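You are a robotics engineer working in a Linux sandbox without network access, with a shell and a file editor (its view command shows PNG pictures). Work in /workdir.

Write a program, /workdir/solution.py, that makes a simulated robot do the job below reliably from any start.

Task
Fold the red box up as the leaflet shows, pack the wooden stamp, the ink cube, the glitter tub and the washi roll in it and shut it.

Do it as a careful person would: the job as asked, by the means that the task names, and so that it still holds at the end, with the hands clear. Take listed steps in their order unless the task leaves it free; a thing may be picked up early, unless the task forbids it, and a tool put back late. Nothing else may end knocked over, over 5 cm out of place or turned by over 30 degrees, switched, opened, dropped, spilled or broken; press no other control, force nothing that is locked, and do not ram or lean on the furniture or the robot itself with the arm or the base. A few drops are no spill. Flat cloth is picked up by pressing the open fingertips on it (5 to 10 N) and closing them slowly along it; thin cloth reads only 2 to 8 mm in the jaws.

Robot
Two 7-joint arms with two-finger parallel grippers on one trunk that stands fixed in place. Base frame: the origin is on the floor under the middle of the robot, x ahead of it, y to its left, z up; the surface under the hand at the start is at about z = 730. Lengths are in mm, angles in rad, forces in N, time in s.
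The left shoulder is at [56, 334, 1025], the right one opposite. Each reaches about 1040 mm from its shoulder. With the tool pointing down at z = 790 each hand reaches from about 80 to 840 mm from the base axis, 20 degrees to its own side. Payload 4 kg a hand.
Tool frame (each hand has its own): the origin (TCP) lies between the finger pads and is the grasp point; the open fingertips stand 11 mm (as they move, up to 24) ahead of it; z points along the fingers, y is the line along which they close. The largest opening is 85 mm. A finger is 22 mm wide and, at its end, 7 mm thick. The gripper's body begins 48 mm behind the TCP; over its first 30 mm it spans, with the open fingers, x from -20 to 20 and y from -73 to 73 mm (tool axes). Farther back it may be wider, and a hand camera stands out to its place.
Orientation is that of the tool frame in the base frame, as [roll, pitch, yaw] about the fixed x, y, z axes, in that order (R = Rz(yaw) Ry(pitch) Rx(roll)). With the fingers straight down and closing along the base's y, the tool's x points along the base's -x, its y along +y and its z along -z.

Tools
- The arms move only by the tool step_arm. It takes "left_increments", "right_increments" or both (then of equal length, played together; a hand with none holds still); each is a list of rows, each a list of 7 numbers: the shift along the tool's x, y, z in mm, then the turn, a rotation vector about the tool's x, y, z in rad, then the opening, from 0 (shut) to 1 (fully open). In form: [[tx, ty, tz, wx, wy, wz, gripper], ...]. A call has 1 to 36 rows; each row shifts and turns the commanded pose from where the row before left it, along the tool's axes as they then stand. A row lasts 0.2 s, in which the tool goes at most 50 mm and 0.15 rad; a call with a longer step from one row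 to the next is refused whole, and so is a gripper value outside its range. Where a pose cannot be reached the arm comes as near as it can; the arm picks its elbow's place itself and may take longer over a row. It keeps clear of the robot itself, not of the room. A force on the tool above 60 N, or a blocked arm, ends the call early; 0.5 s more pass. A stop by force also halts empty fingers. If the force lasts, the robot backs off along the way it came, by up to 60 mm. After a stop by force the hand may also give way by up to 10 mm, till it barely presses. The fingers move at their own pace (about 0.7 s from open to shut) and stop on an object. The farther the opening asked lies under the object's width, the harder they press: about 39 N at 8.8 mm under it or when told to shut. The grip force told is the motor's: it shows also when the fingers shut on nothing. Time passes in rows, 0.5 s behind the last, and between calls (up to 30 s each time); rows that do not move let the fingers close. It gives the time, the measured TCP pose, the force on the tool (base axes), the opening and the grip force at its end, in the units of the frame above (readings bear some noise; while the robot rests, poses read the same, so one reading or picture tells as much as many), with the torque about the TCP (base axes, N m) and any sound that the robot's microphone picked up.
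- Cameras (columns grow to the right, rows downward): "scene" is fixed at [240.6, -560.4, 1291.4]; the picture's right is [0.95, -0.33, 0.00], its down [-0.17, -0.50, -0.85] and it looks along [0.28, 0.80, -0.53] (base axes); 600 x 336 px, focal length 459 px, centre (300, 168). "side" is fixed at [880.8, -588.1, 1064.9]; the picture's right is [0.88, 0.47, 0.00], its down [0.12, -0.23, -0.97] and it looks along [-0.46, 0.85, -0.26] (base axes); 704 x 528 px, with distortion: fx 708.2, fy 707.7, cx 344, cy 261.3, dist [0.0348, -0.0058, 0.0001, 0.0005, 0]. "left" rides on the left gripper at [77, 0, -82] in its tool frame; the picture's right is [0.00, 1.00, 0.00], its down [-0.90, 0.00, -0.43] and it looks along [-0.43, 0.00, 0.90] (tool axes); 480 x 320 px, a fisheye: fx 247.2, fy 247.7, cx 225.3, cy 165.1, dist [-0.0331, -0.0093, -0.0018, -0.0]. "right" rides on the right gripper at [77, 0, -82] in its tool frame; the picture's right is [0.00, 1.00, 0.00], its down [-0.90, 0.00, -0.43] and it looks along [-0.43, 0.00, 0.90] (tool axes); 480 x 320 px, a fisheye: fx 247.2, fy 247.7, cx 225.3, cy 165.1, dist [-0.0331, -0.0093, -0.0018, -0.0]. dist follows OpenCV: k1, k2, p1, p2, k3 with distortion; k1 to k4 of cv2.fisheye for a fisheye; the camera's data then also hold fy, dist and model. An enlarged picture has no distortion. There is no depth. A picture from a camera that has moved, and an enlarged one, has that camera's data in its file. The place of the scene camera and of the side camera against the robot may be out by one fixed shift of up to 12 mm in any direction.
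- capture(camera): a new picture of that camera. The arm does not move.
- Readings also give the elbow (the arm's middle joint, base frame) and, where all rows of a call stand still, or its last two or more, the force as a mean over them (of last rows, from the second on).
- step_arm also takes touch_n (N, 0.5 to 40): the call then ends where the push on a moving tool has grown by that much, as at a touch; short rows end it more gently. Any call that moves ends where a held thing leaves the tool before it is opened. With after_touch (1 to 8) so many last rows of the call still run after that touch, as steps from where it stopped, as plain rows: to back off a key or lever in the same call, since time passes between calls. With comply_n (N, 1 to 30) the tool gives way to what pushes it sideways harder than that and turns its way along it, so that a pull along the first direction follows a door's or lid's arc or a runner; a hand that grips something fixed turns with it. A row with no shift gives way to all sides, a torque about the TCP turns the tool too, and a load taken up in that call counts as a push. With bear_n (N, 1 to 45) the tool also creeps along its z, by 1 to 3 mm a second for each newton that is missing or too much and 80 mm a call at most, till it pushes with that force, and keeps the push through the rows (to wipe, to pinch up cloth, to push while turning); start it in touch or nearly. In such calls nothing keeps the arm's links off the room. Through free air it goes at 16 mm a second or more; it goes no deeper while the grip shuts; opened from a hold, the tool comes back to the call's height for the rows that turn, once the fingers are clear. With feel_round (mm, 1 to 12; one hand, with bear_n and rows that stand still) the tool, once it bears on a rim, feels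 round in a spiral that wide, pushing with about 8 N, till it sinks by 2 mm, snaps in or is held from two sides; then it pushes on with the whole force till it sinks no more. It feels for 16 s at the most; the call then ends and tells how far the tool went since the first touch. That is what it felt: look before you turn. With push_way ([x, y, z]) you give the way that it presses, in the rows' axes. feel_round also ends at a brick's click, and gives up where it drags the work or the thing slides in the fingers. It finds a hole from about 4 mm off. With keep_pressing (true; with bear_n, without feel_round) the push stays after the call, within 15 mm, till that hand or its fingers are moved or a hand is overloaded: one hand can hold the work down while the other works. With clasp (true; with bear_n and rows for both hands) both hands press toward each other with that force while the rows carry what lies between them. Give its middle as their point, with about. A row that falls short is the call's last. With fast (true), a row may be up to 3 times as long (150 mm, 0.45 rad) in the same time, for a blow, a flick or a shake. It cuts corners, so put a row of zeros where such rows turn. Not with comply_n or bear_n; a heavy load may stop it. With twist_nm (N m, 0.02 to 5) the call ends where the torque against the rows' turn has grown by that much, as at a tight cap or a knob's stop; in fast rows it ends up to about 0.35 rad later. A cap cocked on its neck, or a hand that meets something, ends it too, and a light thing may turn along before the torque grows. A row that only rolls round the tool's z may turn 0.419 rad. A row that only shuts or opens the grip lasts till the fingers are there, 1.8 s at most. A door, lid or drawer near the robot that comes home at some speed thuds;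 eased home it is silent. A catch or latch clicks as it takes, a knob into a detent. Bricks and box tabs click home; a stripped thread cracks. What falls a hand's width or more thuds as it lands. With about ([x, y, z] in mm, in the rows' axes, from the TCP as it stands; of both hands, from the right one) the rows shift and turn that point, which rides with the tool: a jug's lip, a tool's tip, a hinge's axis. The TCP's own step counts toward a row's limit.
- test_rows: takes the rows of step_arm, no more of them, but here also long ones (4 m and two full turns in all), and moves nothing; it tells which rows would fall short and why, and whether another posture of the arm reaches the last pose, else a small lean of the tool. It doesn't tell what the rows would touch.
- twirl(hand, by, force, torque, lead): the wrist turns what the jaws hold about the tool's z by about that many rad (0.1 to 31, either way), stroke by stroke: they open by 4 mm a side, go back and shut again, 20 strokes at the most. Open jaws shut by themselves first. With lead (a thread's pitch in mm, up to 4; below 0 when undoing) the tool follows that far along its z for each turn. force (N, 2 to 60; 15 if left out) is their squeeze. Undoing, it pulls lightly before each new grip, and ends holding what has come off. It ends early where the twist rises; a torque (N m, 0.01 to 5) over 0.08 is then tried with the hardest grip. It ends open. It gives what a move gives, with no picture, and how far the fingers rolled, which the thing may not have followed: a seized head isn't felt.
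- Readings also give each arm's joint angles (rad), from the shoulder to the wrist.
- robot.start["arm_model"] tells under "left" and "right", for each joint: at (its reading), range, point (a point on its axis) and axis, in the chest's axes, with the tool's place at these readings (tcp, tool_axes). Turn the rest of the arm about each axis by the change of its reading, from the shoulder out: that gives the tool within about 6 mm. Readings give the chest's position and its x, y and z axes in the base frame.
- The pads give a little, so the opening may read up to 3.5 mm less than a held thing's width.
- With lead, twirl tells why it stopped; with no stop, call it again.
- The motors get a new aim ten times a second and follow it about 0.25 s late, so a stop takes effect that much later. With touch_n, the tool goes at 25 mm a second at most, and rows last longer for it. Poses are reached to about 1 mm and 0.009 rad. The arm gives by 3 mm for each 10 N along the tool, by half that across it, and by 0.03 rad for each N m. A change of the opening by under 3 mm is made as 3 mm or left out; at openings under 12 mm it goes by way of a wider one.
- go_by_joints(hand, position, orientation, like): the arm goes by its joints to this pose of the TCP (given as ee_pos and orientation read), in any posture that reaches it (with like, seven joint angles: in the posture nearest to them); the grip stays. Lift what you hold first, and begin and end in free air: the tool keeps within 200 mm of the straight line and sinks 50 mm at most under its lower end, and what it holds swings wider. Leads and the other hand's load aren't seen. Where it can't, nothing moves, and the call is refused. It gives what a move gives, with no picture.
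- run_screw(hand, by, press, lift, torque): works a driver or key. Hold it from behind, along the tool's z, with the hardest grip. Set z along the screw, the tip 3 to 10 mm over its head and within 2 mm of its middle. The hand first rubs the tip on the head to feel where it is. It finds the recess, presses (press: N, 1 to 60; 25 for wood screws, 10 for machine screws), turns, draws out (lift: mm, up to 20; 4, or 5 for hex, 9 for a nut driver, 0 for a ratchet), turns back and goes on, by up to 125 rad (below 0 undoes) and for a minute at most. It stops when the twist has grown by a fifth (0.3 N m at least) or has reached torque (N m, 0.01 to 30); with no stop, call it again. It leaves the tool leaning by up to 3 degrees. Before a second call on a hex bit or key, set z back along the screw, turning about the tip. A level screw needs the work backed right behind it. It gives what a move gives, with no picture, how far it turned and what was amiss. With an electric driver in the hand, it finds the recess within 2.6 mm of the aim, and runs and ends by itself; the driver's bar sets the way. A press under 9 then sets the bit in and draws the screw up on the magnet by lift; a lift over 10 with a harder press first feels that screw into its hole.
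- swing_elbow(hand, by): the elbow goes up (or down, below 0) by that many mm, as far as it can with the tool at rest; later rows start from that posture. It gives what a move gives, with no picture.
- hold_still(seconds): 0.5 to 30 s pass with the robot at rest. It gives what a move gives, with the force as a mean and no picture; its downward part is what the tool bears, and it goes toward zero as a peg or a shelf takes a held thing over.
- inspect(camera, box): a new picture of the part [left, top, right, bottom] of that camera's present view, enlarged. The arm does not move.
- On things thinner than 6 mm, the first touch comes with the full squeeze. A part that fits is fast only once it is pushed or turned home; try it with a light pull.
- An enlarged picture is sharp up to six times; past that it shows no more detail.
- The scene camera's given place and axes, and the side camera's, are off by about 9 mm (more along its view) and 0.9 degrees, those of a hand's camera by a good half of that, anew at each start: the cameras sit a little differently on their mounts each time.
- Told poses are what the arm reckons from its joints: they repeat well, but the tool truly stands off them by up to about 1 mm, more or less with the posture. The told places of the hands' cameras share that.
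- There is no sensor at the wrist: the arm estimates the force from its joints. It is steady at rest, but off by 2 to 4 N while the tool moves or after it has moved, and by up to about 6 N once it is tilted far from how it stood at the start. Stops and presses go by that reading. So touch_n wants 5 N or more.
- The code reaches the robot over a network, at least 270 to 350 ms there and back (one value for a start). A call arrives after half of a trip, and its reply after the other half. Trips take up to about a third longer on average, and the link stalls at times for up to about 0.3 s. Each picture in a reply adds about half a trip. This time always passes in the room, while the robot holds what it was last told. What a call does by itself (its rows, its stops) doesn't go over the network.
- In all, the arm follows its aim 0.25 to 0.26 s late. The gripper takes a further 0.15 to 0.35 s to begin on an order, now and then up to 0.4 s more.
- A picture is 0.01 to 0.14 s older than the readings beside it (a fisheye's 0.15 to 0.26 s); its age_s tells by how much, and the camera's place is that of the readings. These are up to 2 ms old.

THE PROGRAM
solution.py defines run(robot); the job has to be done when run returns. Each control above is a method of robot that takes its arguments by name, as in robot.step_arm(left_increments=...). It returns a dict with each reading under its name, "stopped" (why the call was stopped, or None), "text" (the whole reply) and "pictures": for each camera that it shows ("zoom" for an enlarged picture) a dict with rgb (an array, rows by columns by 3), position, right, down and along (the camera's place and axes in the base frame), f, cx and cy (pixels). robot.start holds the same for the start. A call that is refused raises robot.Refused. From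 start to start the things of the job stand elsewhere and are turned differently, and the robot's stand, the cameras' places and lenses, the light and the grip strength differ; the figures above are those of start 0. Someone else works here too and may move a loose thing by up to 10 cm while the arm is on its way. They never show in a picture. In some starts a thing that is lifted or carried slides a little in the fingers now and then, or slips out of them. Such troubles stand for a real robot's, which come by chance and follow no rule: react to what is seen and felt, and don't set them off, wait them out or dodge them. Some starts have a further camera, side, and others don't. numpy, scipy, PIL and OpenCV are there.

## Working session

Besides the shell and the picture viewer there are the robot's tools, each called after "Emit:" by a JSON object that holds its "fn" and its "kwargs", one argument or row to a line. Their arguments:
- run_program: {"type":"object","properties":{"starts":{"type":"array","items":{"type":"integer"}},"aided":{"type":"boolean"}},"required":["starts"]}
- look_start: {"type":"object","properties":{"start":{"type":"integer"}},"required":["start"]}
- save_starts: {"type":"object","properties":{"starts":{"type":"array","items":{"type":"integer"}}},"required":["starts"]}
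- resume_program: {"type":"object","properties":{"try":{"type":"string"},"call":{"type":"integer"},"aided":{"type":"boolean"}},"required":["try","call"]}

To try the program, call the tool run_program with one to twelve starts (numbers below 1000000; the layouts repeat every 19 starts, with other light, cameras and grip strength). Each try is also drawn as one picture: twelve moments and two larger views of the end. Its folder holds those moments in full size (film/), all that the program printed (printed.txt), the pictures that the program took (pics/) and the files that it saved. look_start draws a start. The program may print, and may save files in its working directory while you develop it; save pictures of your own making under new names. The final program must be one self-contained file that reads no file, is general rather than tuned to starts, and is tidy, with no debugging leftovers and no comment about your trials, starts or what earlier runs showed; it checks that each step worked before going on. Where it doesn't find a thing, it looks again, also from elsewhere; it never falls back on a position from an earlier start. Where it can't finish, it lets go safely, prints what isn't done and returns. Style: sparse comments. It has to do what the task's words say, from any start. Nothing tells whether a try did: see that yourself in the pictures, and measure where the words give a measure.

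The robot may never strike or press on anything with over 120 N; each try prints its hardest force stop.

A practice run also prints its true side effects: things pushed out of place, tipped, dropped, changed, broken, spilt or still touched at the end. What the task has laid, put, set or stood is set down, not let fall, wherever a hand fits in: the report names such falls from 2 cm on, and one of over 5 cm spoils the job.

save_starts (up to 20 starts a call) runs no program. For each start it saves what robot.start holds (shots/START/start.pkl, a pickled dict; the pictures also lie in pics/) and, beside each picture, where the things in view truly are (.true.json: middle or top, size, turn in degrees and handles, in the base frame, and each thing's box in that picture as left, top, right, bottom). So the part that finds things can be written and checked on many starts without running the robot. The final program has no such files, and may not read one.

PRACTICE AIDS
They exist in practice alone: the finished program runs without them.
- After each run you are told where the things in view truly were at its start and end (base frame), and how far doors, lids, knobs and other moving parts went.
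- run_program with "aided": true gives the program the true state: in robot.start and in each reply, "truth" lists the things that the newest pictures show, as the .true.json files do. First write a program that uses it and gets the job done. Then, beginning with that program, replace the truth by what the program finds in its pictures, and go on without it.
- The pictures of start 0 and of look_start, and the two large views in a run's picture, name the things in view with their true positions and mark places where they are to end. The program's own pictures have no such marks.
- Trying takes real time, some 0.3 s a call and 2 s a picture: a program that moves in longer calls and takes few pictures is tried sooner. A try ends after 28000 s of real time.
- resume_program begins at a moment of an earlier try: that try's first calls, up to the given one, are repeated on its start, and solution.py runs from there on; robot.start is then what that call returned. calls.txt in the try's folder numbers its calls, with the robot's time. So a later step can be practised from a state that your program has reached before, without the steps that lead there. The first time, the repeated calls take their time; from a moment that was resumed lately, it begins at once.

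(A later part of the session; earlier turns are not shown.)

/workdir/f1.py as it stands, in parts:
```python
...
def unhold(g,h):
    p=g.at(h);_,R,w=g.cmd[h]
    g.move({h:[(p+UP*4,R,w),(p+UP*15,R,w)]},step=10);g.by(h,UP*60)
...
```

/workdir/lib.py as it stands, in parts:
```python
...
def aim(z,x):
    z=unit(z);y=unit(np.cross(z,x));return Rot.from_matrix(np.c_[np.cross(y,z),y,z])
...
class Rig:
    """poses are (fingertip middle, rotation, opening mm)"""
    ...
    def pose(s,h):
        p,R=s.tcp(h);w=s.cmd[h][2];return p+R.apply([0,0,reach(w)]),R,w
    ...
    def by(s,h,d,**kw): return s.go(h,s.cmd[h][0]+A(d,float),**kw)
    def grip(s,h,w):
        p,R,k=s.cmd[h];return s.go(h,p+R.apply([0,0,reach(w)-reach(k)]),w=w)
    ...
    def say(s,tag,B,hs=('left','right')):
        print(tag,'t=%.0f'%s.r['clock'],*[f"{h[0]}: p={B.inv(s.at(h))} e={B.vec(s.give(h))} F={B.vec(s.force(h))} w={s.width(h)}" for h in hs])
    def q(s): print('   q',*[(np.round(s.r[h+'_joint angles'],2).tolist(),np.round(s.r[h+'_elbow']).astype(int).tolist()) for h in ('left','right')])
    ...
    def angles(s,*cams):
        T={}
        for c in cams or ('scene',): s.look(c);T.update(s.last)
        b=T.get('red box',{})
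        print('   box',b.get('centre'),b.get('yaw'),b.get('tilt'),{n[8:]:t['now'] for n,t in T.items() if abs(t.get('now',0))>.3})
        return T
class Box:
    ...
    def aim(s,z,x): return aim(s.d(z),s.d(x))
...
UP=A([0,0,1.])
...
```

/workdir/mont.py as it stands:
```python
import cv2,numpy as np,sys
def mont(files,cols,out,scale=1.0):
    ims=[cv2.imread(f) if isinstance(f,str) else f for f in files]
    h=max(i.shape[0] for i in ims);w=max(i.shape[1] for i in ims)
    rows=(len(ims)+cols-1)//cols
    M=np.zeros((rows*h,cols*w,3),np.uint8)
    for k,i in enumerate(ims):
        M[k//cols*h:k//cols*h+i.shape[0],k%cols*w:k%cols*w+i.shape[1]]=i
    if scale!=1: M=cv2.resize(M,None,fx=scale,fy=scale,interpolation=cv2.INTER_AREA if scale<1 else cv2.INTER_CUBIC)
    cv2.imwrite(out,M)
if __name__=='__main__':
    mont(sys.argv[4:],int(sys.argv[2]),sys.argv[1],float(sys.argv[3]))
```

Emit:
{"fn": "resume_program", "kwargs": {
  "try": "017_start2",
  "call": 85,
  "aided": true
}}

```text
start 2: the program ran to its end; ended at 233 s after 24 calls; force stops 0; side effects: none; picture: runs/018_start2/film.png
truly, at the start (base frame, mm): red box middle [473.0, 32.0, 732.0], turned 177.0 degrees; wooden stamp middle [677.0, -115.0, 740.0], turned 57.0 degrees; red box inside top [473.0, 30.0, 733.0], turned 177.0 degrees; ink cube middle [658.0, 8.0, 739.0], turned -166.0 degrees; glitter tub middle [653.0, 254.0, 741.0], turned 74.0 degrees; washi roll middle [725.0, 47.0, 740.0], turned 58.0 degrees; red box left lid wing middle [558.0, -162.0, 731.0], turned to 0.0 degrees (shut 90.0, open 0.0); red box lid middle [463.0, -154.0, 731.0], turned to 0.1 degrees (shut 90.0, open 0.0); red box lid flap middle [459.0, -240.0, 731.0], turned to -0.0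 degrees (shut 90.0, open 0.0); red box back wall middle [468.0, -64.0, 732.0], turned to -0.1 degrees (shut 90.0, open 0.0); red box left back ear middle [573.0, -69.0, 732.0], turned to -0.0 degrees (shut 90.0, open 0.0); red box right lid wing middle [368.0, -153.0, 731.0], turned to 0.0 degrees (shut 90.0, open 0.0); red box inner wall middle [480.0, 182.0, 732.0], turned to 0.0 degrees (shut 90.0, open 0.0); red box wall top middle [479.0, 155.0, 732.0], turned to 0.0 degrees (shut 90.0, open 0.0); red box front wall middle [477.0, 127.0, 732.0], turned to -0.0 degrees (shut 90.0, open 0.0); red box right back ear middle [363.0, -58.0, 732.0], turned to -0.0 degrees (shut 90.0, open 0.0)
truly, at the end (base frame, mm): red box middle [470.0, 16.0, 732.0], turned -180.0 degrees; wooden stamp middle [677.0, -115.0, 740.0], turned 57.0 degrees; red box inside top [470.0, 14.0, 733.0], turned -180.0 degrees; ink cube middle [658.0, 8.0, 739.0], turned -166.0 degrees; glitter tub middle [653.0, 254.0, 741.0], turned 74.0 degrees; washi roll middle [725.0, 47.0, 740.0], turned 58.0 degrees; red box inner wall middle [470.0, 100.0, 788.0], turned to 74.2 degrees (shut 90.0, open 0.0); red box wall top middle [469.0, 119.0, 772.0], turned to 23.0 degrees (shut 90.0, open 0.0); red box right back ear middle [411.0, -58.0, 759.0], turned to 77.2 degrees (shut 90.0, open 0.0); red box left back ear middle [529.0, -60.0, 759.0], turned to 72.5 degrees (shut 90.0, open 0.0); red box back wall middle [470.0, -80.0, 732.0], turned to 0.0 degrees (shut 90.0, open 0.0); red box front wall middle [470.0, 103.0, 750.0], turned to 50.9 degrees (shut 90.0, open 0.0); red box right front ear middle [413.0, 89.0, 760.0], turned to 80.5 degrees (shut 90.0, open 0.0); red box left front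 ear middle [526.0, 89.0, 759.0], turned to 80.8 degrees (shut 90.0, open 0.0); red box right side middle [385.0, 16.0, 755.0], turned to 81.4 degrees (shut 90.0, open 0.0); red box left side middle [555.0, 16.0, 755.0], turned to 82.0 degrees (shut 90.0, open 0.0)
truly, parts that move: red box left lid wing turns from 90 (shut) to 0 (open) degrees: 0 at the start, 0 to 0 on the way, 0 at the end; red box lid turns from 90 (shut) to 0 (open) degrees: 0.1 at the start, -0.2 to 0.1 on the way, -0.1 at the end; red box lid flap turns from 90 (shut) to 0 (open) degrees: -0 at the start, -0 to -0 on the way, -0 at the end; red box back wall turns from 90 (shut) to 0 (open) degrees: -0.1 at the start, -0.1 to 0.2 on the way, 0 at the end; red box left back ear turns from 90 (shut) to 0 (open) degrees: -0 at the start, -0 to 72.7 on the way, 72.5 at the end; red box right lid wing turns from 90 (shut) to 0 (open) degrees: 0 at the start, 0 to 0 on the way, 0 at the end; red box inner wall turns from 90 (shut) to 0 (open) degrees: 0 at the start, 0 to 126.5 on the way, 74.2 at the end; red box wall top turns from 90 (shut) to 0 (open) degrees: 0 at the start, 0 to 43.5 on the way, 23 at the end
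0.6] w=33.2 r: p=[-1.4 32.2  3.3] e=[-1.4 -1.2  0. ] F=[ 2.9  4.6 33.4] w=0.0
   box [470.0, 12.0, 731.0] -180.0 0 {'wall top': 7.9, 'inner wall': 101.8, 'front wall': 57.3, 'right back ear': 77.4, 'left back ear': 72.7, 'left front ear': 97.2, 'right front ear': 99.9, 'right side': 77.0, 'left side': 78.0}
  ! stopped in row 11 (left hand): the held thing left the tool; the commanded pose is now the measured one
90 t=218 l: p=[ -0.4 -58.3  50.1] e=[0. 0. 0.] F=[ 1.  -1.3  0.7] w=32.3 r: p=[-1.7 32.7  4.8] e=[0. 0. 0.] F=[-1.5 -1.8  3.1] w=0.0
   box [470.0, 9.0, 731.0] -180.0 0 {'wall top': 7.3, 'inner wall': 94.4, 'front wall': 85.0, 'right back ear': 77.3, 'right front ear': 88.6, 'left back ear': 72.6, 'left front ear': 88.5, 'right side': 81.4, 'left side': 80.7}
32 t=220 l: p=[ -2.1 -54.6  32.8] e=[-2.1  1.7  4.8] F=[-0.4  1.2  7.3] w=32.3 r: p=[-1.8 32.6  4.8] e=[-0.  -0.1 -0. ] F=[-1.5 -2.   3.4] w=0.0
   box [470.0, 9.0, 731.0] -180.0 0 {'wall top': 14.2, 'inner wall': 116.7, 'front wall': 89.7, 'left front ear': 89.6, 'right front ear': 89.6, 'right back ear': 77.3, 'left back ear': 72.6, 'right side': 83.9, 'left side': 83.9}
18 t=222 l: p=[ -2.1 -57.1  28.8] e=[-2.1  6.2  8.8] F=[ 0.8  5.6 15.8] w=27.9 r: p=[-1.8 32.4  4.8] e=[-0.  -0.2  0. ] F=[-2.  -2.2  2.6] w=0.0
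   box [470.0, 9.0, 731.0] -180.0 0 {'wall top': 22.0, 'inner wall': 119.8, 'front wall': 89.7, 'left front ear': 89.6, 'right front ear': 89.6, 'right back ear': 77.3, 'left back ear': 72.6, 'right side': 85.0, 'left side': 85.0}
0 t=224 l: p=[ -2.3 -63.7  20.5] e=[-2.3  4.3  5.5] F=[1.2 6.2 9.4] w=16.7 r: p=[-1.3 31.9  4.5] e=[ 0.4 -0.7 -0.3] F=[-0.8 -2.7  3.8] w=0.0
   box [470.0, 11.0, 731.0] 180.0 0 {'wall top': 43.5, 'inner wall': 124.0, 'front wall': 90.5, 'left front ear': 89.9, 'right front ear': 89.9, 'right back ear': 77.3, 'left back ear': 72.6, 'right side': 87.0, 'left side': 87.0}
   box [470.0, 11.0, 731.0] 180.0 0 {'wall top': 40.3, 'inner wall': 119.0, 'front wall': 89.7, 'left front ear': 89.6, 'right front ear': 89.6, 'right back ear': 77.3, 'left back ear': 72.6, 'right side': 87.4, 'left side': 87.4}
   box [470.0, 16.0, 732.0] -180.0 0 {'inner wall': 74.2, 'wall top': 23.0, 'right back ear': 77.2, 'left back ear': 72.5, 'front wall': 50.9, 'right front ear': 80.5, 'left front ear': 80.8, 'right side': 81.4, 'left side': 82.0}
   q ([0.99, 0.68, 0.7, 1.68, -0.51, 0.96, -0.11], [213, 110, 1349]) ([-0.04, 0.77, -0.71, 1.82, 0.27, 0.5, -0.69], [350, -349, 1329])
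```

```bash
cd /workdir && head -9 runs/018_start2/printed.txt | cut -c1-230; ls runs/018_start2/pics | tr '\n' ' '; python3 mont.py v/a.png 3 0.9 $(ls runs/018_start2/pics/*right.png | tail -9)
```

```text
   q ([0.01, 0.67, 0.27, 1.96, -1.08, 1.13, 1.02], [322, 333, 1354]) ([0.02, 0.91, -0.61, 1.85, 0.35, 0.33, -0.7], [390, -330, 1286])
   q ([-0.05, 0.91, 0.22, 1.96, -1.23, 1.03, 1.28], [393, 351, 1281]) ([0.02, 0.91, -0.61, 1.85, 0.35, 0.33, -0.7], [390, -330, 1286])
in t=208 l: p=[  -0.4 -114.3   17.9] e=[-0.4 -0.6  0.5] F=[ 0.1 -2.9  0.7] w=32.3 r: p=[-1.2 32.3  3.3] e=[-1.2 -1.   0. ] F=[ 3.2  4.7 33.5] w=0.0
   box [470.0, 12.0, 731.0] -180.0 0 {'inner wall': 123.7, 'wall top': 11.9, 'front wall': 5.6, 'right back ear': 77.4, 'left back ear': 72.7, 'right front ear': 76.0, 'left front ear': 76.2, 'right side': 76.9, 'left side': 78.0}
25 t=210 l: p=[  -0.8 -103.    29.3] e=[-0.8 -2.9 -0.3] F=[ 0.2 -4.8 -0.3] w=32.8 r: p=[-1.3 32.3  3.3] e=[-1.3 -1.   0. ] F=[ 3.3  4.9 33.7] w=0.0
   box [470.0, 12.0, 731.0] -180.0 0 {'inner wall': 120.1, 'wall top': 12.7, 'front wall': 24.4, 'right back ear': 77.4, 'left back ear': 72.7, 'right front ear': 84.9, 'left front ear': 84.9, 'right side': 76.9, 'left side': 78.0
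60 t=213 l: p=[ -0.6 -83.1  48.2] e=[-0.6 -1.7  0.5] F=[ 0.  -3.9  0.6] w=33.2 r: p=[-1.4 32.2  3.3] e=[-1.4 -1.2  0. ] F=[ 2.9  4.6 33.4] w=0.0
   box [470.0, 12.0, 731.0] -180.0 0 {'wall top': 7.9, 'inner wall': 101.8, 'front wall': 57.3, 'right back ear': 77.4, 'left back ear': 72.7, 'left front ear': 97.2, 'right front ear': 99.9, 'right side': 77.0, 'left side': 78.0}
  ! stopped in row 11 (left hand): the held thing left the tool; the commanded pose is now the measured one
111_scene.json 111_scene.png 117_right.json 117_right.png 119_right.json 119_right.png 121_right.json 121_right.png 123_right.json 123_right.png 126_right.json 126_right.png 128_right.json 128_right.png 130_right.json 130_right.png 132_right.json 132_right.png 137_right.json 137_right.png 138_left.json 138_left.png 
```

View /workdir/v/a.png

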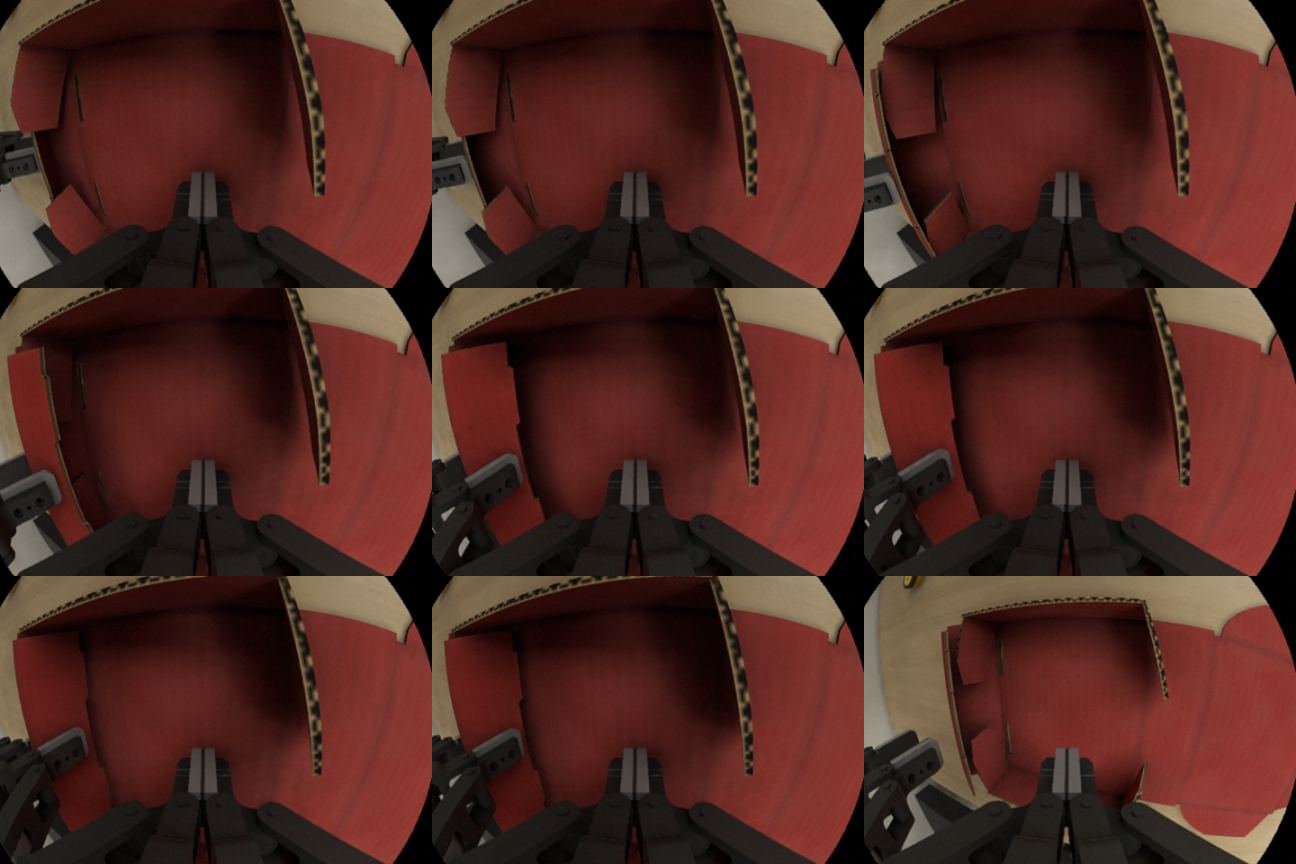

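```bash
cd /workdir; ls; cat lib.py; cat mk.sh
```

```text
arm.py
cam.py
e.py
f1.py
f2.py
lib.py
mk.sh
mont.py
pics
post.py
runs
shots
show.py
solution.py
start0
t.py
v
import numpy as np, json, cv2
from scipy.spatial.transform import Rotation as Rot
np.set_printoptions(precision=1,suppress=True,linewidth=200)
A=np.array
rad=np.radians
def sin(a): return np.sin(rad(a))
def cos(a): return np.cos(rad(a))
def unit(v):
    v=A(v,float);return v/np.linalg.norm(v)
def aim(z,x):
    z=unit(z);y=unit(np.cross(z,x));return Rot.from_matrix(np.c_[np.cross(y,z),y,z])
def reach(w): return 23.8-57.15+np.sqrt(57.15**2-(w/2-6.3)**2)
class Rig:
    """poses are (fingertip middle, rotation, opening mm)"""
    def __init__(s,robot):
        s.robot=robot;s.r=robot.start;s.cmd={}
        for h in ('left','right'):
            w=min(85,max(0,s.r[h+'_grip_width']));p,R=s.tcp(h)
            s.cmd[h]=(p+R.apply([0,0,reach(w)]),R,w)
    def tcp(s,h): return A(s.r[h+'_ee_pos']),Rot.from_euler('xyz',s.r[h+'_orientation'])
    def pose(s,h):
        p,R=s.tcp(h);w=s.cmd[h][2];return p+R.apply([0,0,reach(w)]),R,w
    def at(s,h): return s.pose(h)[0]
    def give(s,h): return s.at(h)-s.cmd[h][0]
    def force(s,h): return A(s.r[h+'_contact_force'])
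    def width(s,h): return s.r[h+'_grip_width']
    def sync(s,h): s.cmd[h]=s.pose(h)
    def rows(s,h,pts,step,turn):
        out=[];p,R,w=s.cmd[h];p=p-R.apply([0,0,reach(w)])
        for q,Q,k in pts:
            q=A(q,float)-Q.apply([0,0,reach(k)]);rv=(R.inv()*Q).as_rotvec()
            n=int(max(np.linalg.norm(q-p)/step,np.linalg.norm(rv)/turn))+1
            for i in range(n):
                out.append([*map(float,(R*Rot.from_rotvec(rv*i/n)).inv().apply((q-p)/n)),*map(float,rv/n),float(w+(k-w)*(i+1)/n)/85])
            p,R,w=q,Q,k
        return out
    def move(s,paths,step=40,turn=.13,**kw):
        rows={h:s.rows(h,v,step,turn) for h,v in paths.items()};n=max(map(len,rows.values()))
        for h,v in paths.items():
            rows[h]+=[[0.]*6+rows[h][-1][6:]]*(n-len(rows[h]));s.cmd[h]=(A(v[-1][0],float),*v[-1][1:])
        for i in range(0,n,36):
            s.r=s.robot.step_arm(**{h+'_increments':v[i:i+36] for h,v in rows.items()},**kw)
            ex=[l for l in s.r['text'].split('\n') if not l.startswith(('clock','left_','right_','chest','left joints','right joints'))]
            if ex and any(ex): print('  !',' | '.join(ex)[:300])
            if s.r['stopped'] or 'out of reach' in s.r['text']:
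                for h in (s.cmd if s.r['stopped'] else paths): s.sync(h)
                return s.r['stopped'] or 'short'
    def go(s,h,p,R=None,w=None,**kw):
        c=s.cmd[h];return s.move({h:[(p,c[1] if R is None else R,c[2] if w is None else w)]},**kw)
    def by(s,h,d,**kw): return s.go(h,s.cmd[h][0]+A(d,float),**kw)
    def grip(s,h,w):
        p,R,k=s.cmd[h];return s.go(h,p+R.apply([0,0,reach(w)-reach(k)]),w=w)
    def joints(s,h,p,R,like):
        w=s.cmd[h][2]
        s.r=s.robot.go_by_joints(hand=h,position=[*map(float,p-R.apply([0,0,reach(w)]))],orientation=[*map(float,R.as_euler('xyz'))],like=like)
        if s.r['stopped']: print('  !',s.r['stopped'])
        s.cmd[h]=(A(p,float),R,w)
    def say(s,tag,B,hs=('left','right')):
        print(tag,'t=%.0f'%s.r['clock'],*[f"{h[0]}: p={B.inv(s.at(h))} e={B.vec(s.give(h))} F={B.vec(s.force(h))} w={s.width(h)}" for h in hs])
    def q(s): print('   q',*[(np.round(s.r[h+'_joint angles'],2).tolist(),np.round(s.r[h+'_elbow']).astype(int).tolist()) for h in ('left','right')])
    def look(s,cam,box=None):
        r=s.robot.inspect(camera=cam,box=box) if box else s.robot.capture(camera=cam)
        s.last={t['name']:t for t in r.get('truth',[])}
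        return r['pictures']['zoom' if box else cam]
    def angles(s,*cams):
        T={}
        for c in cams or ('scene',): s.look(c);T.update(s.last)
        b=T.get('red box',{})
        print('   box',b.get('centre'),b.get('yaw'),b.get('tilt'),{n[8:]:t['now'] for n,t in T.items() if abs(t.get('now',0))>.3})
        return T
class Box:
    def __init__(s,x,y,yaw,m=1):
        s.o=A([x,y,730.]);s.yaw=yaw;s.m=m;s.M=Rot.from_euler('z',yaw,degrees=True).as_matrix()@np.diag([m,1,1])
    def p(s,*v): return s.o+s.d(*v)
    def d(s,*v): return s.M@A(v,float).ravel()
    def vec(s,v): return s.M.T@v
    def inv(s,p): return s.vec(p-s.o)
    def aim(s,z,x): return aim(s.d(z),s.d(x))
def truebox(T):
    b=T['red box'];P=[(0,0)];W=[b['centre'][:2]]
    M={'lid flap':(0,272.4),'inner wall':(0,-150.2),'lid':(0,186.3),'wall top':(0,-123),'front wall':(0,-95.4),'back wall':(0,95.6)}
    for n,v in M.items():
        t=T.get('red box '+n)
        if t and t['centre'][2]<732.5: P.append(v);W.append(t['centre'][:2])
    if len(P)<3: return Box(*b['centre'][:2],b['yaw'])
    P=A(P)@[1,1j];W=A(W)@[1,1j]
    r=np.sum((W-W.mean())*np.conj(P-P.mean()));r/=abs(r);o=W.mean()-r*P.mean()
    return Box(o.real,o.imag,np.degrees(np.angle(r)))
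def gettrue(g):
    T=g.angles()
    if 'red box' not in T: T.update(g.angles('left','right'))
    return truebox(T)
def low(R):
    m=R.as_matrix();return 11*abs(m[2,0])+7.5*abs(m[2,1])
class Arm:
    def __init__(s,start,h):
        m=start['arm_model'][h];C=A(start['chest axes']).T;o=A(start['chest position'])
        s.at=A(m['at']);s.lim=A(m['range']);s.pt=A(m['point'])@C.T+o;s.ax=A(m['axis'])@C.T
        s.ax/=np.linalg.norm(s.ax,axis=1)[:,None]
        s.tcp=C@m['tcp']+o;s.R=Rot.from_matrix(C@A(m['tool_axes']).T).as_matrix()
    def fk(s,q):
        R=np.eye(3);t=np.zeros(3);P=[];X=[]
        Q=Rot.from_rotvec(s.ax*(q-s.at)[:,None]).as_matrix()
        for i in range(7):
            P.append(R@s.pt[i]+t);X.append(R@s.ax[i])
            t=t+R@(s.pt[i]-Q[i]@s.pt[i]);R=R@Q[i]
        p=R@s.tcp+t;P=A(P);X=A(X)
        return p,R@s.R,P,np.r_[np.cross(X,p-P).T,X.T]
    def step(s,q,p,R,W=None,n=6):
        W=np.ones(7) if W is None else W
        for _ in range(n):
            p0,R0,P,J=s.fk(q);e=np.r_[(p-p0)/300,Rot.from_matrix(R@R0.T).as_rotvec()];J[:3]/=300
            q=q+W*(J.T@np.linalg.solve(J*W@J.T+1e-6*np.eye(6),e))
        return q
    def follow(s,q,p,R,W=None):
        p0,R0,_,_=s.fk(q);rv=Rot.from_matrix(R0.T@R).as_rotvec()
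        for t in np.linspace(0,1,21)[1:]:
            q=s.step(q,p0+(p-p0)*t,R0@Rot.from_rotvec(rv*t).as_matrix(),W,3)
        return q
UP=A([0,0,1.])
FAR=[0.03,0.67,-0.75,1.5,0.47,1.17,-0.85];NEAR=[0.06,0.49,-0.7,1.75,0.36,1.03,2.25]
cat lib.py $@ > solution.py
```

```bash
cd /workdir; cat f1.py; echo ------; cat f2.py; echo ------; cat e.py; echo -----; cat post.py; cat cam.py mont.py
```

```text
def lean(B,toward,deg,cam):
    return B.aim(-sin(deg)*A(toward)-cos(deg)*UP,cam)
def hold(g,B,h,x,y,R,push=(0,0,0),depth=19):
    z=2.6+low(R)
    g.move({h:[(B.p(x,y,z+6),R,0)]});g.go(h,B.p(x,y,z-depth)-B.d(push)*3,step=7)
    return g.at(h)
def unhold(g,h):
    p=g.at(h);_,R,w=g.cmd[h]
    g.move({h:[(p+UP*4,R,w),(p+UP*15,R,w)]},step=10);g.by(h,UP*60)
def drag(g,B,C):
    RL=g.cmd['left'][1];RR=g.cmd['right'][1];S={'left':(0,-50),'right':(0,180)}
    g.move({h:[(B.p(*v,60),g.cmd[h][1],0),(B.p(*v,8),g.cmd[h][1],0)] for h,v in S.items()})
    g.move({h:[(B.p(*v,-2),g.cmd[h][1],0)] for h,v in S.items()},step=5)
    Bs=[Box(*(B.o+(C.o-B.o)*t)[:2],B.yaw+(C.yaw-B.yaw)*t) for t in np.linspace(0,1,8)[1:]]
    g.move({h:[(b.p(*v,-2),g.cmd[h][1],0) for b in Bs] for h,v in S.items()});g.say('drag',C)
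    g.move({h:[(C.p(*v,8),g.cmd[h][1],0),(C.p(*v,90),g.cmd[h][1],0)] for h,v in S.items()})
def pry(g,w,edge,out,R,half,length,to,pre=7):
    """friction lift; returns the hinge point as felt"""
    c=out*half+UP*low(R)
    g.move({w:[(edge+c+out*7+UP*60,R,0),(edge+c+out*7+UP*5,R,0)]})
    g.move({w:[(edge+c+out*7-UP,R,0),(edge+c-out*(pre+2)-UP,R,0)]},step=5)
    for _ in range(3):
        e=g.give(w)@out;print('   pre',round(e,1),g.force(w),round((g.at(w)-edge-c)@out,1))
        if e>pre-.7: break
        g.by(w,-out*max(2,(pre-e)*1.4),step=4)
    hinge=edge+out*((g.at(w)-edge-c)@out-length);r=length-pre-1
    g.move({w:[(hinge+c+out*r*cos(a)+UP*(r*sin(a)+np.interp(a,[0,15,90],[-1,1,2])),R,0) for a in np.linspace(0,to,int(to/7)+1)]});print('   pried',g.force(w))
    return hinge
def side_angle(g,B,w,s):
    x,_,z=B.inv(g.at(w));u=s*x-11-81.5;z-=1.3
    return np.degrees(np.arctan2(z,u)+np.arcsin(1.3/np.hypot(u,z))),np.hypot(u,z)
def fold_side(g,B,s,to=140):
    w,h=('right','left') if s>0 else ('left','right');out=B.d(s,0,0)
    R=B.aim(-UP,[s,0,0]);RH=lean(B,[-s,0,0],12,[-s,0,0])
    g.move({w:[(B.p(s*148,0,90),R,0)],h:[(B.p(-s*38,0,90),RH,0)]})
    h0=hold(g,B,h,-s*38,0,RH,[-s,0,0]);g.say('hold',B)
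    hinge=pry(g,w,B.p(s*129.5,0,0),out,R,11,48,85);g.say('pry',B);g.angles()
    c=hinge+out*11
    g.move({w:[(c+out*r*cos(a)+UP*r*sin(a),R,0) for a,r in ((70,42),(55,43),(40,46),(30,58))]});g.angles()
    def at(a): return c+(out*48*cos(a)+UP*(48*sin(a)-10) if a<90 else out*38*cos(a)+UP*(1.3+38*sin(a))),R,0
    g.move({w:[(c+out*56+UP*10,R,0)]+[at(a) for a in np.linspace(25,to,12)]});g.say('over',B);g.angles()
    g.r=g.robot.hold_still(seconds=10)
    g.move({w:[at(a) for a in np.linspace(to,55,7)]+[(c+out*35+UP*90,R,0)]});unhold(g,h)
def fold_ears(g,B,e,to=140):
    w,h=('right','left') if e>0 else ('left','right')
    R=lean(B,[0,e,0],8,[-1,0,0]);RH=lean(B,[0,-e,0],20,[-1,0,0])
    g.move({w:[(B.p(100,e*110,90),R,0)],h:[(B.p(0,-e*25,90),RH,0)]})
    hold(g,B,h,0,-e*25,RH,depth=14);g.say('hold',B)
    for s in (1,-1):
        def at(a,z=32):
            n=A([cos(a),sin(a)]);k=1.3+12*abs(n[0])+12*abs(n[1])
            return B.p(s*(86-38*sin(a)+k*n[0]),e*(68+38*cos(a)+k*n[1]),z),R,0
        g.move({w:[at(-15,90),at(-15)]});g.move({w:[at(a) for a in np.linspace(-15,to,14)]});g.say('ear',B);g.angles()
        g.r=g.robot.hold_still(seconds=3)
        g.move({w:[at(a) for a in np.linspace(to,45,8)]+[at(45,90)]})
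    unhold(g,h)
------
def fold_front(g,B):
    w,h='left','right';out=B.d(0,-1,0)
    R=B.aim(-UP,[-1,0,0]);RH=lean(B,[0,1,0],22,[-1,0,0])
    g.move({w:[(B.p(0,-186,90),R,0)],h:[(B.p(0,35,90),RH,0)]})
    h0=hold(g,B,h,0,35,RH,[0,1,0]);g.say('hold',B)
    hinge=pry(g,w,B.p(0,-172,0),out,R,7.5,49,135);g.say('pry',B);g.angles()
    g.r=g.robot.hold_still(seconds=3)
    c=hinge+out*7.5
    g.move({w:[(c+out*r*cos(a)+UP*r*sin(a),R,0) for a,r in ((120,42),(100,44),(80,48),(60,58),(50,85))]});g.angles()
    d=(g.at(h)-h0)*[1,1,0];print(d,B.inv(hinge));B=Box(*(B.o+d)[:2],B.yaw,B.m)
    def fork(y,z,l,k): return B.p(0,y+cos(l)*k/2,z+sin(l)*k/2),lean(B,[0,-1,0],l,[-1,0,0]),k
    g.move({w:[fork(-190,50,45,32),fork(-190,6.5,45,32)]})
    g.move({w:[fork(-125,6,45,32)]},step=10);g.say('in',B);g.angles('scene')
    def arc(a): return fork(-71.5-44*cos(a)-1.3*sin(a),max(6,1.3+44*sin(a)-1.3*cos(a)),np.interp(a,[0,40,90],[45,45,10]),32)
    for a0,a1 in ((5,25),(25,60),(60,90)):
        g.move({w:[arc(a) for a in np.linspace(a0,a1,6)]},step=6);g.say(str(a1),B);g.angles()
    for z,l,k in ((28,0,32),(20,0,18),(15,0,0)):
        g.move({w:[fork(-72.3,z,l,k) if k else (B.p(0,-68,z),R,0)]},step=4);g.say(str(k),B);g.angles()
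    g.grip(w,25);g.angles();g.by(w,UP*90);unhold(g,h)
------
def run(robot):
    g=Rig(robot);B=Box(469,10.8,180);w,h='left','right';R=B.aim(-UP,[-1,0,0])
    def fork(y,z,l,k): return B.p(0,y+cos(l)*k/2,z+sin(l)*k/2),lean(B,[0,-1,0],l,[-1,0,0]),k
    g.go(w,B.p(0,-160,130),w=32)
    g.joints(w,*fork(-170,110,45,32)[:2],[0.05,0.7,0.3,1.98,-1.13,1.12,1.06]);g.q()
    g.move({w:[fork(-178,50,45,32),fork(-178,7,45,32)]});g.q()
    g.move({w:[fork(-125,6,45,32)]},step=10);g.say('in',B);g.angles('right')
    def arc(a): return fork(-71.5-44*cos(a)-1.3*sin(a),max(6,1.3+44*sin(a)-1.3*cos(a)),np.interp(a,[0,50,90],[45,40,15]),32)
    for a0,a1 in ((5,25),(25,60),(60,90)):
        g.move({w:[arc(a) for a in np.linspace(a0,a1,6)]},step=6);g.say(str(a1),B);g.angles('right')
    for z,l,k in ((28,0,32),(20,0,18),(15,0,0)):
        g.move({w:[fork(-72.3,z,l,k) if k else (B.p(0,-68,z),R,0)]},step=4);g.say(str(k),B);g.angles('right')
    g.grip(w,25);g.angles('right');g.by(w,UP*90);unhold(g,h);g.angles('right','left');g.q()
-----
import pickle
from lib import *
s=pickle.load(open('shots/2/start.pkl','rb'))
def solve(h,p,R,swing,q0):
    a=Arm(s,h);q=A(q0,float)
    q=a.step(q,A(p,float),R.as_matrix(),n=40)
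    def sw(q):
        P=a.fk(q)[2];u=unit(P[5]-P[1]);e=P[3]-P[1];e-=u*(e@u);up=unit(A([0,0,1])-u*u[2]);out=np.cross(up,u)*(1 if h=='left' else -1)
        return np.degrees(np.arctan2(e@out,e@up))
    for i in range(200):
        J=a.fk(q)[3];n=np.linalg.svd(J)[2][-1]
        d=(sw(q+1e-3*n)-sw(q))/1e-3;q=q+n*np.clip((swing-sw(q))/d,-.05,.05);q=a.step(q,A(p,float),R.as_matrix(),n=3)
    return q,a.fk(q)[2][3]
if __name__=='__main__':
  np.set_printoptions(precision=2)
  for sw in (0,20,35,50):
    print(sw,*solve('left',[500,110,930],aim([0,0,-1],[1,0,0]),sw,[.5,.6,0,1.5,0,1,-.4]),*solve('right',[420,-110,930],aim([0,0,-1],[-1,0,0]),sw,[.8,.7,0,1.7,.2,.6,2]),*solve('right',[500,-110,930],aim([0,0,-1],[1,0,0]),sw,[-.5,.6,0,1.5,0,1,.4]))
  for k in range(19):
    t=pickle.load(open(f'shots/{k}/start.pkl','rb'));print(k,t['left_joint angles'],t['right_joint angles'],t['chest position'])
def sweep(h,poses,sws=(-45,-30,-15,0,15)):
    np.set_printoptions(precision=2);a=Arm(s,h)
    for sw in sws:
        p,R=poses[0];q,_=solve(h,p-R.apply([0,0,23]),R,sw,[.5,.6,0,1.5,0,1,-.4]);print(sw,q.round(2).tolist());o=[]
        for p,R in poses:
            q=a.follow(q,p-R.apply([0,0,23]),R.as_matrix());P=a.fk(q)[2];o.append(f'{P[3].round().astype(int)} q6={q[5]:.2f} q7={q[6]:.2f}')
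        print('     ',' | '.join(o))
def lean(B,toward,deg,cam): return B.aim(-sin(deg)*A(toward)-cos(deg)*UP,cam)
import json,cv2,numpy as np
def load(f):
    p=json.load(open(f[:-4]+'.json'))
    for k in ('position','right','down','along'): p[k]=np.array(p[k])
    p['rgb']=cv2.imread(f)[:,:,::-1].copy()
    return p
def project(p,X):
    d=np.asarray(X,float)-p['position']
    x,y,z=d@p['right'],d@p['down'],d@p['along']
    m=p.get('model');k=p.get('dist')
    if m=='fisheye':
        r=np.hypot(x,y)+1e-9;th=np.arctan2(r,z);t=th*(1+k[0]*th**2+k[1]*th**4+k[2]*th**6+k[3]*th**8)
        u,v=t*x/r,t*y/r
    else:
        u,v=x/z,y/z
        if k is not None:
            r2=u*u+v*v;s=1+k[0]*r2+k[1]*r2**2+k[4]*r2**3
            u,v=u*s+2*k[2]*u*v+k[3]*(r2+2*u*u),v*s+k[2]*(r2+2*v*v)+2*k[3]*u*v
    return np.stack([p['cx']+p['f']*u,p['cy']+p.get('fy',p['f'])*v],-1)
def ortho(p,c,yaw,xr,yr,z,s=3):
    xs=np.arange(xr[0],xr[1],1/s);ys=np.arange(yr[1],yr[0],-1/s)
    X,Y=np.meshgrid(xs,ys);a=np.radians(yaw)
    W=np.stack([c[0]+X*np.cos(a)-Y*np.sin(a),c[1]+X*np.sin(a)+Y*np.cos(a),0*X+z],-1)
    uv=project(p,W).astype(np.float32)-0.5
    return cv2.remap(p['rgb'],uv[...,0],uv[...,1],cv2.INTER_CUBIC)
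import cv2,numpy as np,sys
def mont(files,cols,out,scale=1.0):
    ims=[cv2.imread(f) if isinstance(f,str) else f for f in files]
    h=max(i.shape[0] for i in ims);w=max(i.shape[1] for i in ims)
    rows=(len(ims)+cols-1)//cols
    M=np.zeros((rows*h,cols*w,3),np.uint8)
    for k,i in enumerate(ims):
        M[k//cols*h:k//cols*h+i.shape[0],k%cols*w:k%cols*w+i.shape[1]]=i
    if scale!=1: M=cv2.resize(M,None,fx=scale,fy=scale,interpolation=cv2.INTER_AREA if scale<1 else cv2.INTER_CUBIC)
    cv2.imwrite(out,M)
if __name__=='__main__':
    mont(sys.argv[4:],int(sys.argv[2]),sys.argv[1],float(sys.argv[3]))
```

```bash
cd /workdir; cat runs/018_start2/calls.txt | tail -40; cat runs/018_start2/printed.txt; ls runs/018_start2 runs/018_start2/pics
```

```text
70 165.1 s step_arm
71 167.5 s step_arm
72 168.8 s step_arm
73 169.2 s capture
74 174.8 s go_by_joints
75 175.2 s capture
76 177.6 s step_arm
77 178.9 s step_arm
78 180.5 s step_arm
79 182.7 s step_arm
80 184.7 s step_arm
81 189.5 s step_arm
82 189.8 s capture
83 193.8 s hold_still
84 195.7 s step_arm
85 196.0 s capture
86 197.6 s step_arm
87 203.9 s go_by_joints
88 205.6 s step_arm
89 207.6 s step_arm
90 207.9 s capture
91 210.3 s step_arm
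92 210.6 s capture
93 213.2 s step_arm
94 213.6 s capture
95 217.5 s step_arm
96 217.9 s capture
97 220.1 s step_arm
98 220.5 s capture
99 222.1 s step_arm
100 222.4 s capture
101 224.2 s step_arm
102 224.6 s capture
103 226.6 s step_arm
104 226.9 s capture
105 229.2 s step_arm
106 230.7 s step_arm
107 232.1 s step_arm
108 232.4 s capture
109 232.9 s capture
   q ([0.01, 0.67, 0.27, 1.96, -1.08, 1.13, 1.02], [322, 333, 1354]) ([0.02, 0.91, -0.61, 1.85, 0.35, 0.33, -0.7], [390, -330, 1286])
   q ([-0.05, 0.91, 0.22, 1.96, -1.23, 1.03, 1.28], [393, 351, 1281]) ([0.02, 0.91, -0.61, 1.85, 0.35, 0.33, -0.7], [390, -330, 1286])
in t=208 l: p=[  -0.4 -114.3   17.9] e=[-0.4 -0.6  0.5] F=[ 0.1 -2.9  0.7] w=32.3 r: p=[-1.2 32.3  3.3] e=[-1.2 -1.   0. ] F=[ 3.2  4.7 33.5] w=0.0
   box [470.0, 12.0, 731.0] -180.0 0 {'inner wall': 123.7, 'wall top': 11.9, 'front wall': 5.6, 'right back ear': 77.4, 'left back ear': 72.7, 'right front ear': 76.0, 'left front ear': 76.2, 'right side': 76.9, 'left side': 78.0}
25 t=210 l: p=[  -0.8 -103.    29.3] e=[-0.8 -2.9 -0.3] F=[ 0.2 -4.8 -0.3] w=32.8 r: p=[-1.3 32.3  3.3] e=[-1.3 -1.   0. ] F=[ 3.3  4.9 33.7] w=0.0
   box [470.0, 12.0, 731.0] -180.0 0 {'inner wall': 120.1, 'wall top': 12.7, 'front wall': 24.4, 'right back ear': 77.4, 'left back ear': 72.7, 'right front ear': 84.9, 'left front ear': 84.9, 'right side': 76.9, 'left side': 78.0}
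60 t=213 l: p=[ -0.6 -83.1  48.2] e=[-0.6 -1.7  0.5] F=[ 0.  -3.9  0.6] w=33.2 r: p=[-1.4 32.2  3.3] e=[-1.4 -1.2  0. ] F=[ 2.9  4.6 33.4] w=0.0
   box [470.0, 12.0, 731.0] -180.0 0 {'wall top': 7.9, 'inner wall': 101.8, 'front wall': 57.3, 'right back ear': 77.4, 'left back ear': 72.7, 'left front ear': 97.2, 'right front ear': 99.9, 'right side': 77.0, 'left side': 78.0}
  ! stopped in row 11 (left hand): the held thing left the tool; the commanded pose is now the measured one
90 t=218 l: p=[ -0.4 -58.3  50.1] e=[0. 0. 0.] F=[ 1.  -1.3  0.7] w=32.3 r: p=[-1.7 32.7  4.8] e=[0. 0. 0.] F=[-1.5 -1.8  3.1] w=0.0
   box [470.0, 9.0, 731.0] -180.0 0 {'wall top': 7.3, 'inner wall': 94.4, 'front wall': 85.0, 'right back ear': 77.3, 'right front ear': 88.6, 'left back ear': 72.6, 'left front ear': 88.5, 'right side': 81.4, 'left side': 80.7}
32 t=220 l: p=[ -2.1 -54.6  32.8] e=[-2.1  1.7  4.8] F=[-0.4  1.2  7.3] w=32.3 r: p=[-1.8 32.6  4.8] e=[-0.  -0.1 -0. ] F=[-1.5 -2.   3.4] w=0.0
   box [470.0, 9.0, 731.0] -180.0 0 {'wall top': 14.2, 'inner wall': 116.7, 'front wall': 89.7, 'left front ear': 89.6, 'right front ear': 89.6, 'right back ear': 77.3, 'left back ear': 72.6, 'right side': 83.9, 'left side': 83.9}
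18 t=222 l: p=[ -2.1 -57.1  28.8] e=[-2.1  6.2  8.8] F=[ 0.8  5.6 15.8] w=27.9 r: p=[-1.8 32.4  4.8] e=[-0.  -0.2  0. ] F=[-2.  -2.2  2.6] w=0.0
   box [470.0, 9.0, 731.0] -180.0 0 {'wall top': 22.0, 'inner wall': 119.8, 'front wall': 89.7, 'left front ear': 89.6, 'right front ear': 89.6, 'right back ear': 77.3, 'left back ear': 72.6, 'right side': 85.0, 'left side': 85.0}
0 t=224 l: p=[ -2.3 -63.7  20.5] e=[-2.3  4.3  5.5] F=[1.2 6.2 9.4] w=16.7 r: p=[-1.3 31.9  4.5] e=[ 0.4 -0.7 -0.3] F=[-0.8 -2.7  3.8] w=0.0
   box [470.0, 11.0, 731.0] 180.0 0 {'wall top': 43.5, 'inner wall': 124.0, 'front wall': 90.5, 'left front ear': 89.9, 'right front ear': 89.9, 'right back ear': 77.3, 'left back ear': 72.6, 'right side': 87.0, 'left side': 87.0}
   box [470.0, 11.0, 731.0] 180.0 0 {'wall top': 40.3, 'inner wall': 119.0, 'front wall': 89.7, 'left front ear': 89.6, 'right front ear': 89.6, 'right back ear': 77.3, 'left back ear': 72.6, 'right side': 87.4, 'left side': 87.4}
   box [470.0, 16.0, 732.0] -180.0 0 {'inner wall': 74.2, 'wall top': 23.0, 'right back ear': 77.2, 'left back ear': 72.5, 'front wall': 50.9, 'right front ear': 80.5, 'left front ear': 80.8, 'right side': 81.4, 'left side': 82.0}
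   q ([0.99, 0.68, 0.7, 1.68, -0.51, 0.96, -0.11], [213, 110, 1349]) ([-0.04, 0.77, -0.71, 1.82, 0.27, 0.5, -0.69], [350, -349, 1329])
runs/018_start2:
calls.txt
film
film.png
pics
printed.txt
solution.py

runs/018_start2/pics:
111_scene.json
111_scene.png
117_right.json
117_right.png
119_right.json
119_right.png
121_right.json
121_right.png
123_right.json
123_right.png
126_right.json
126_right.png
128_right.json
128_right.png
130_right.json
130_right.png
132_right.json
132_right.png
137_right.json
137_right.png
138_left.json
138_left.png
```

```bash
cd /workdir; cat > e.py <<'E'
def run(robot):
    g=Rig(robot);B=Box(470,11,180);w,h='left','right';R=B.aim(-UP,[-1,0,0])
    g.cmd[w]=(g.cmd[w][0],g.cmd[w][1],0);g.cmd[w]=g.pose(w);g.cmd[h]=(g.cmd[h][0],g.cmd[h][1],0)
    g.r=robot.hold_still(seconds=1);g.say('still',B);print(g.r['text']);g.angles('right')
    for i in range(4):
        g.by(w,-UP*3,step=2);g.say('down',B);print(g.r['left_grip_force']);g.angles('right')
    g.grip(w,25);g.angles('right');g.by(w,UP*90);unhold(g,h);g.angles('right','left');g.q()
E
sh mk.sh f1.py f2.py e.py
```

```text
(no output)
```

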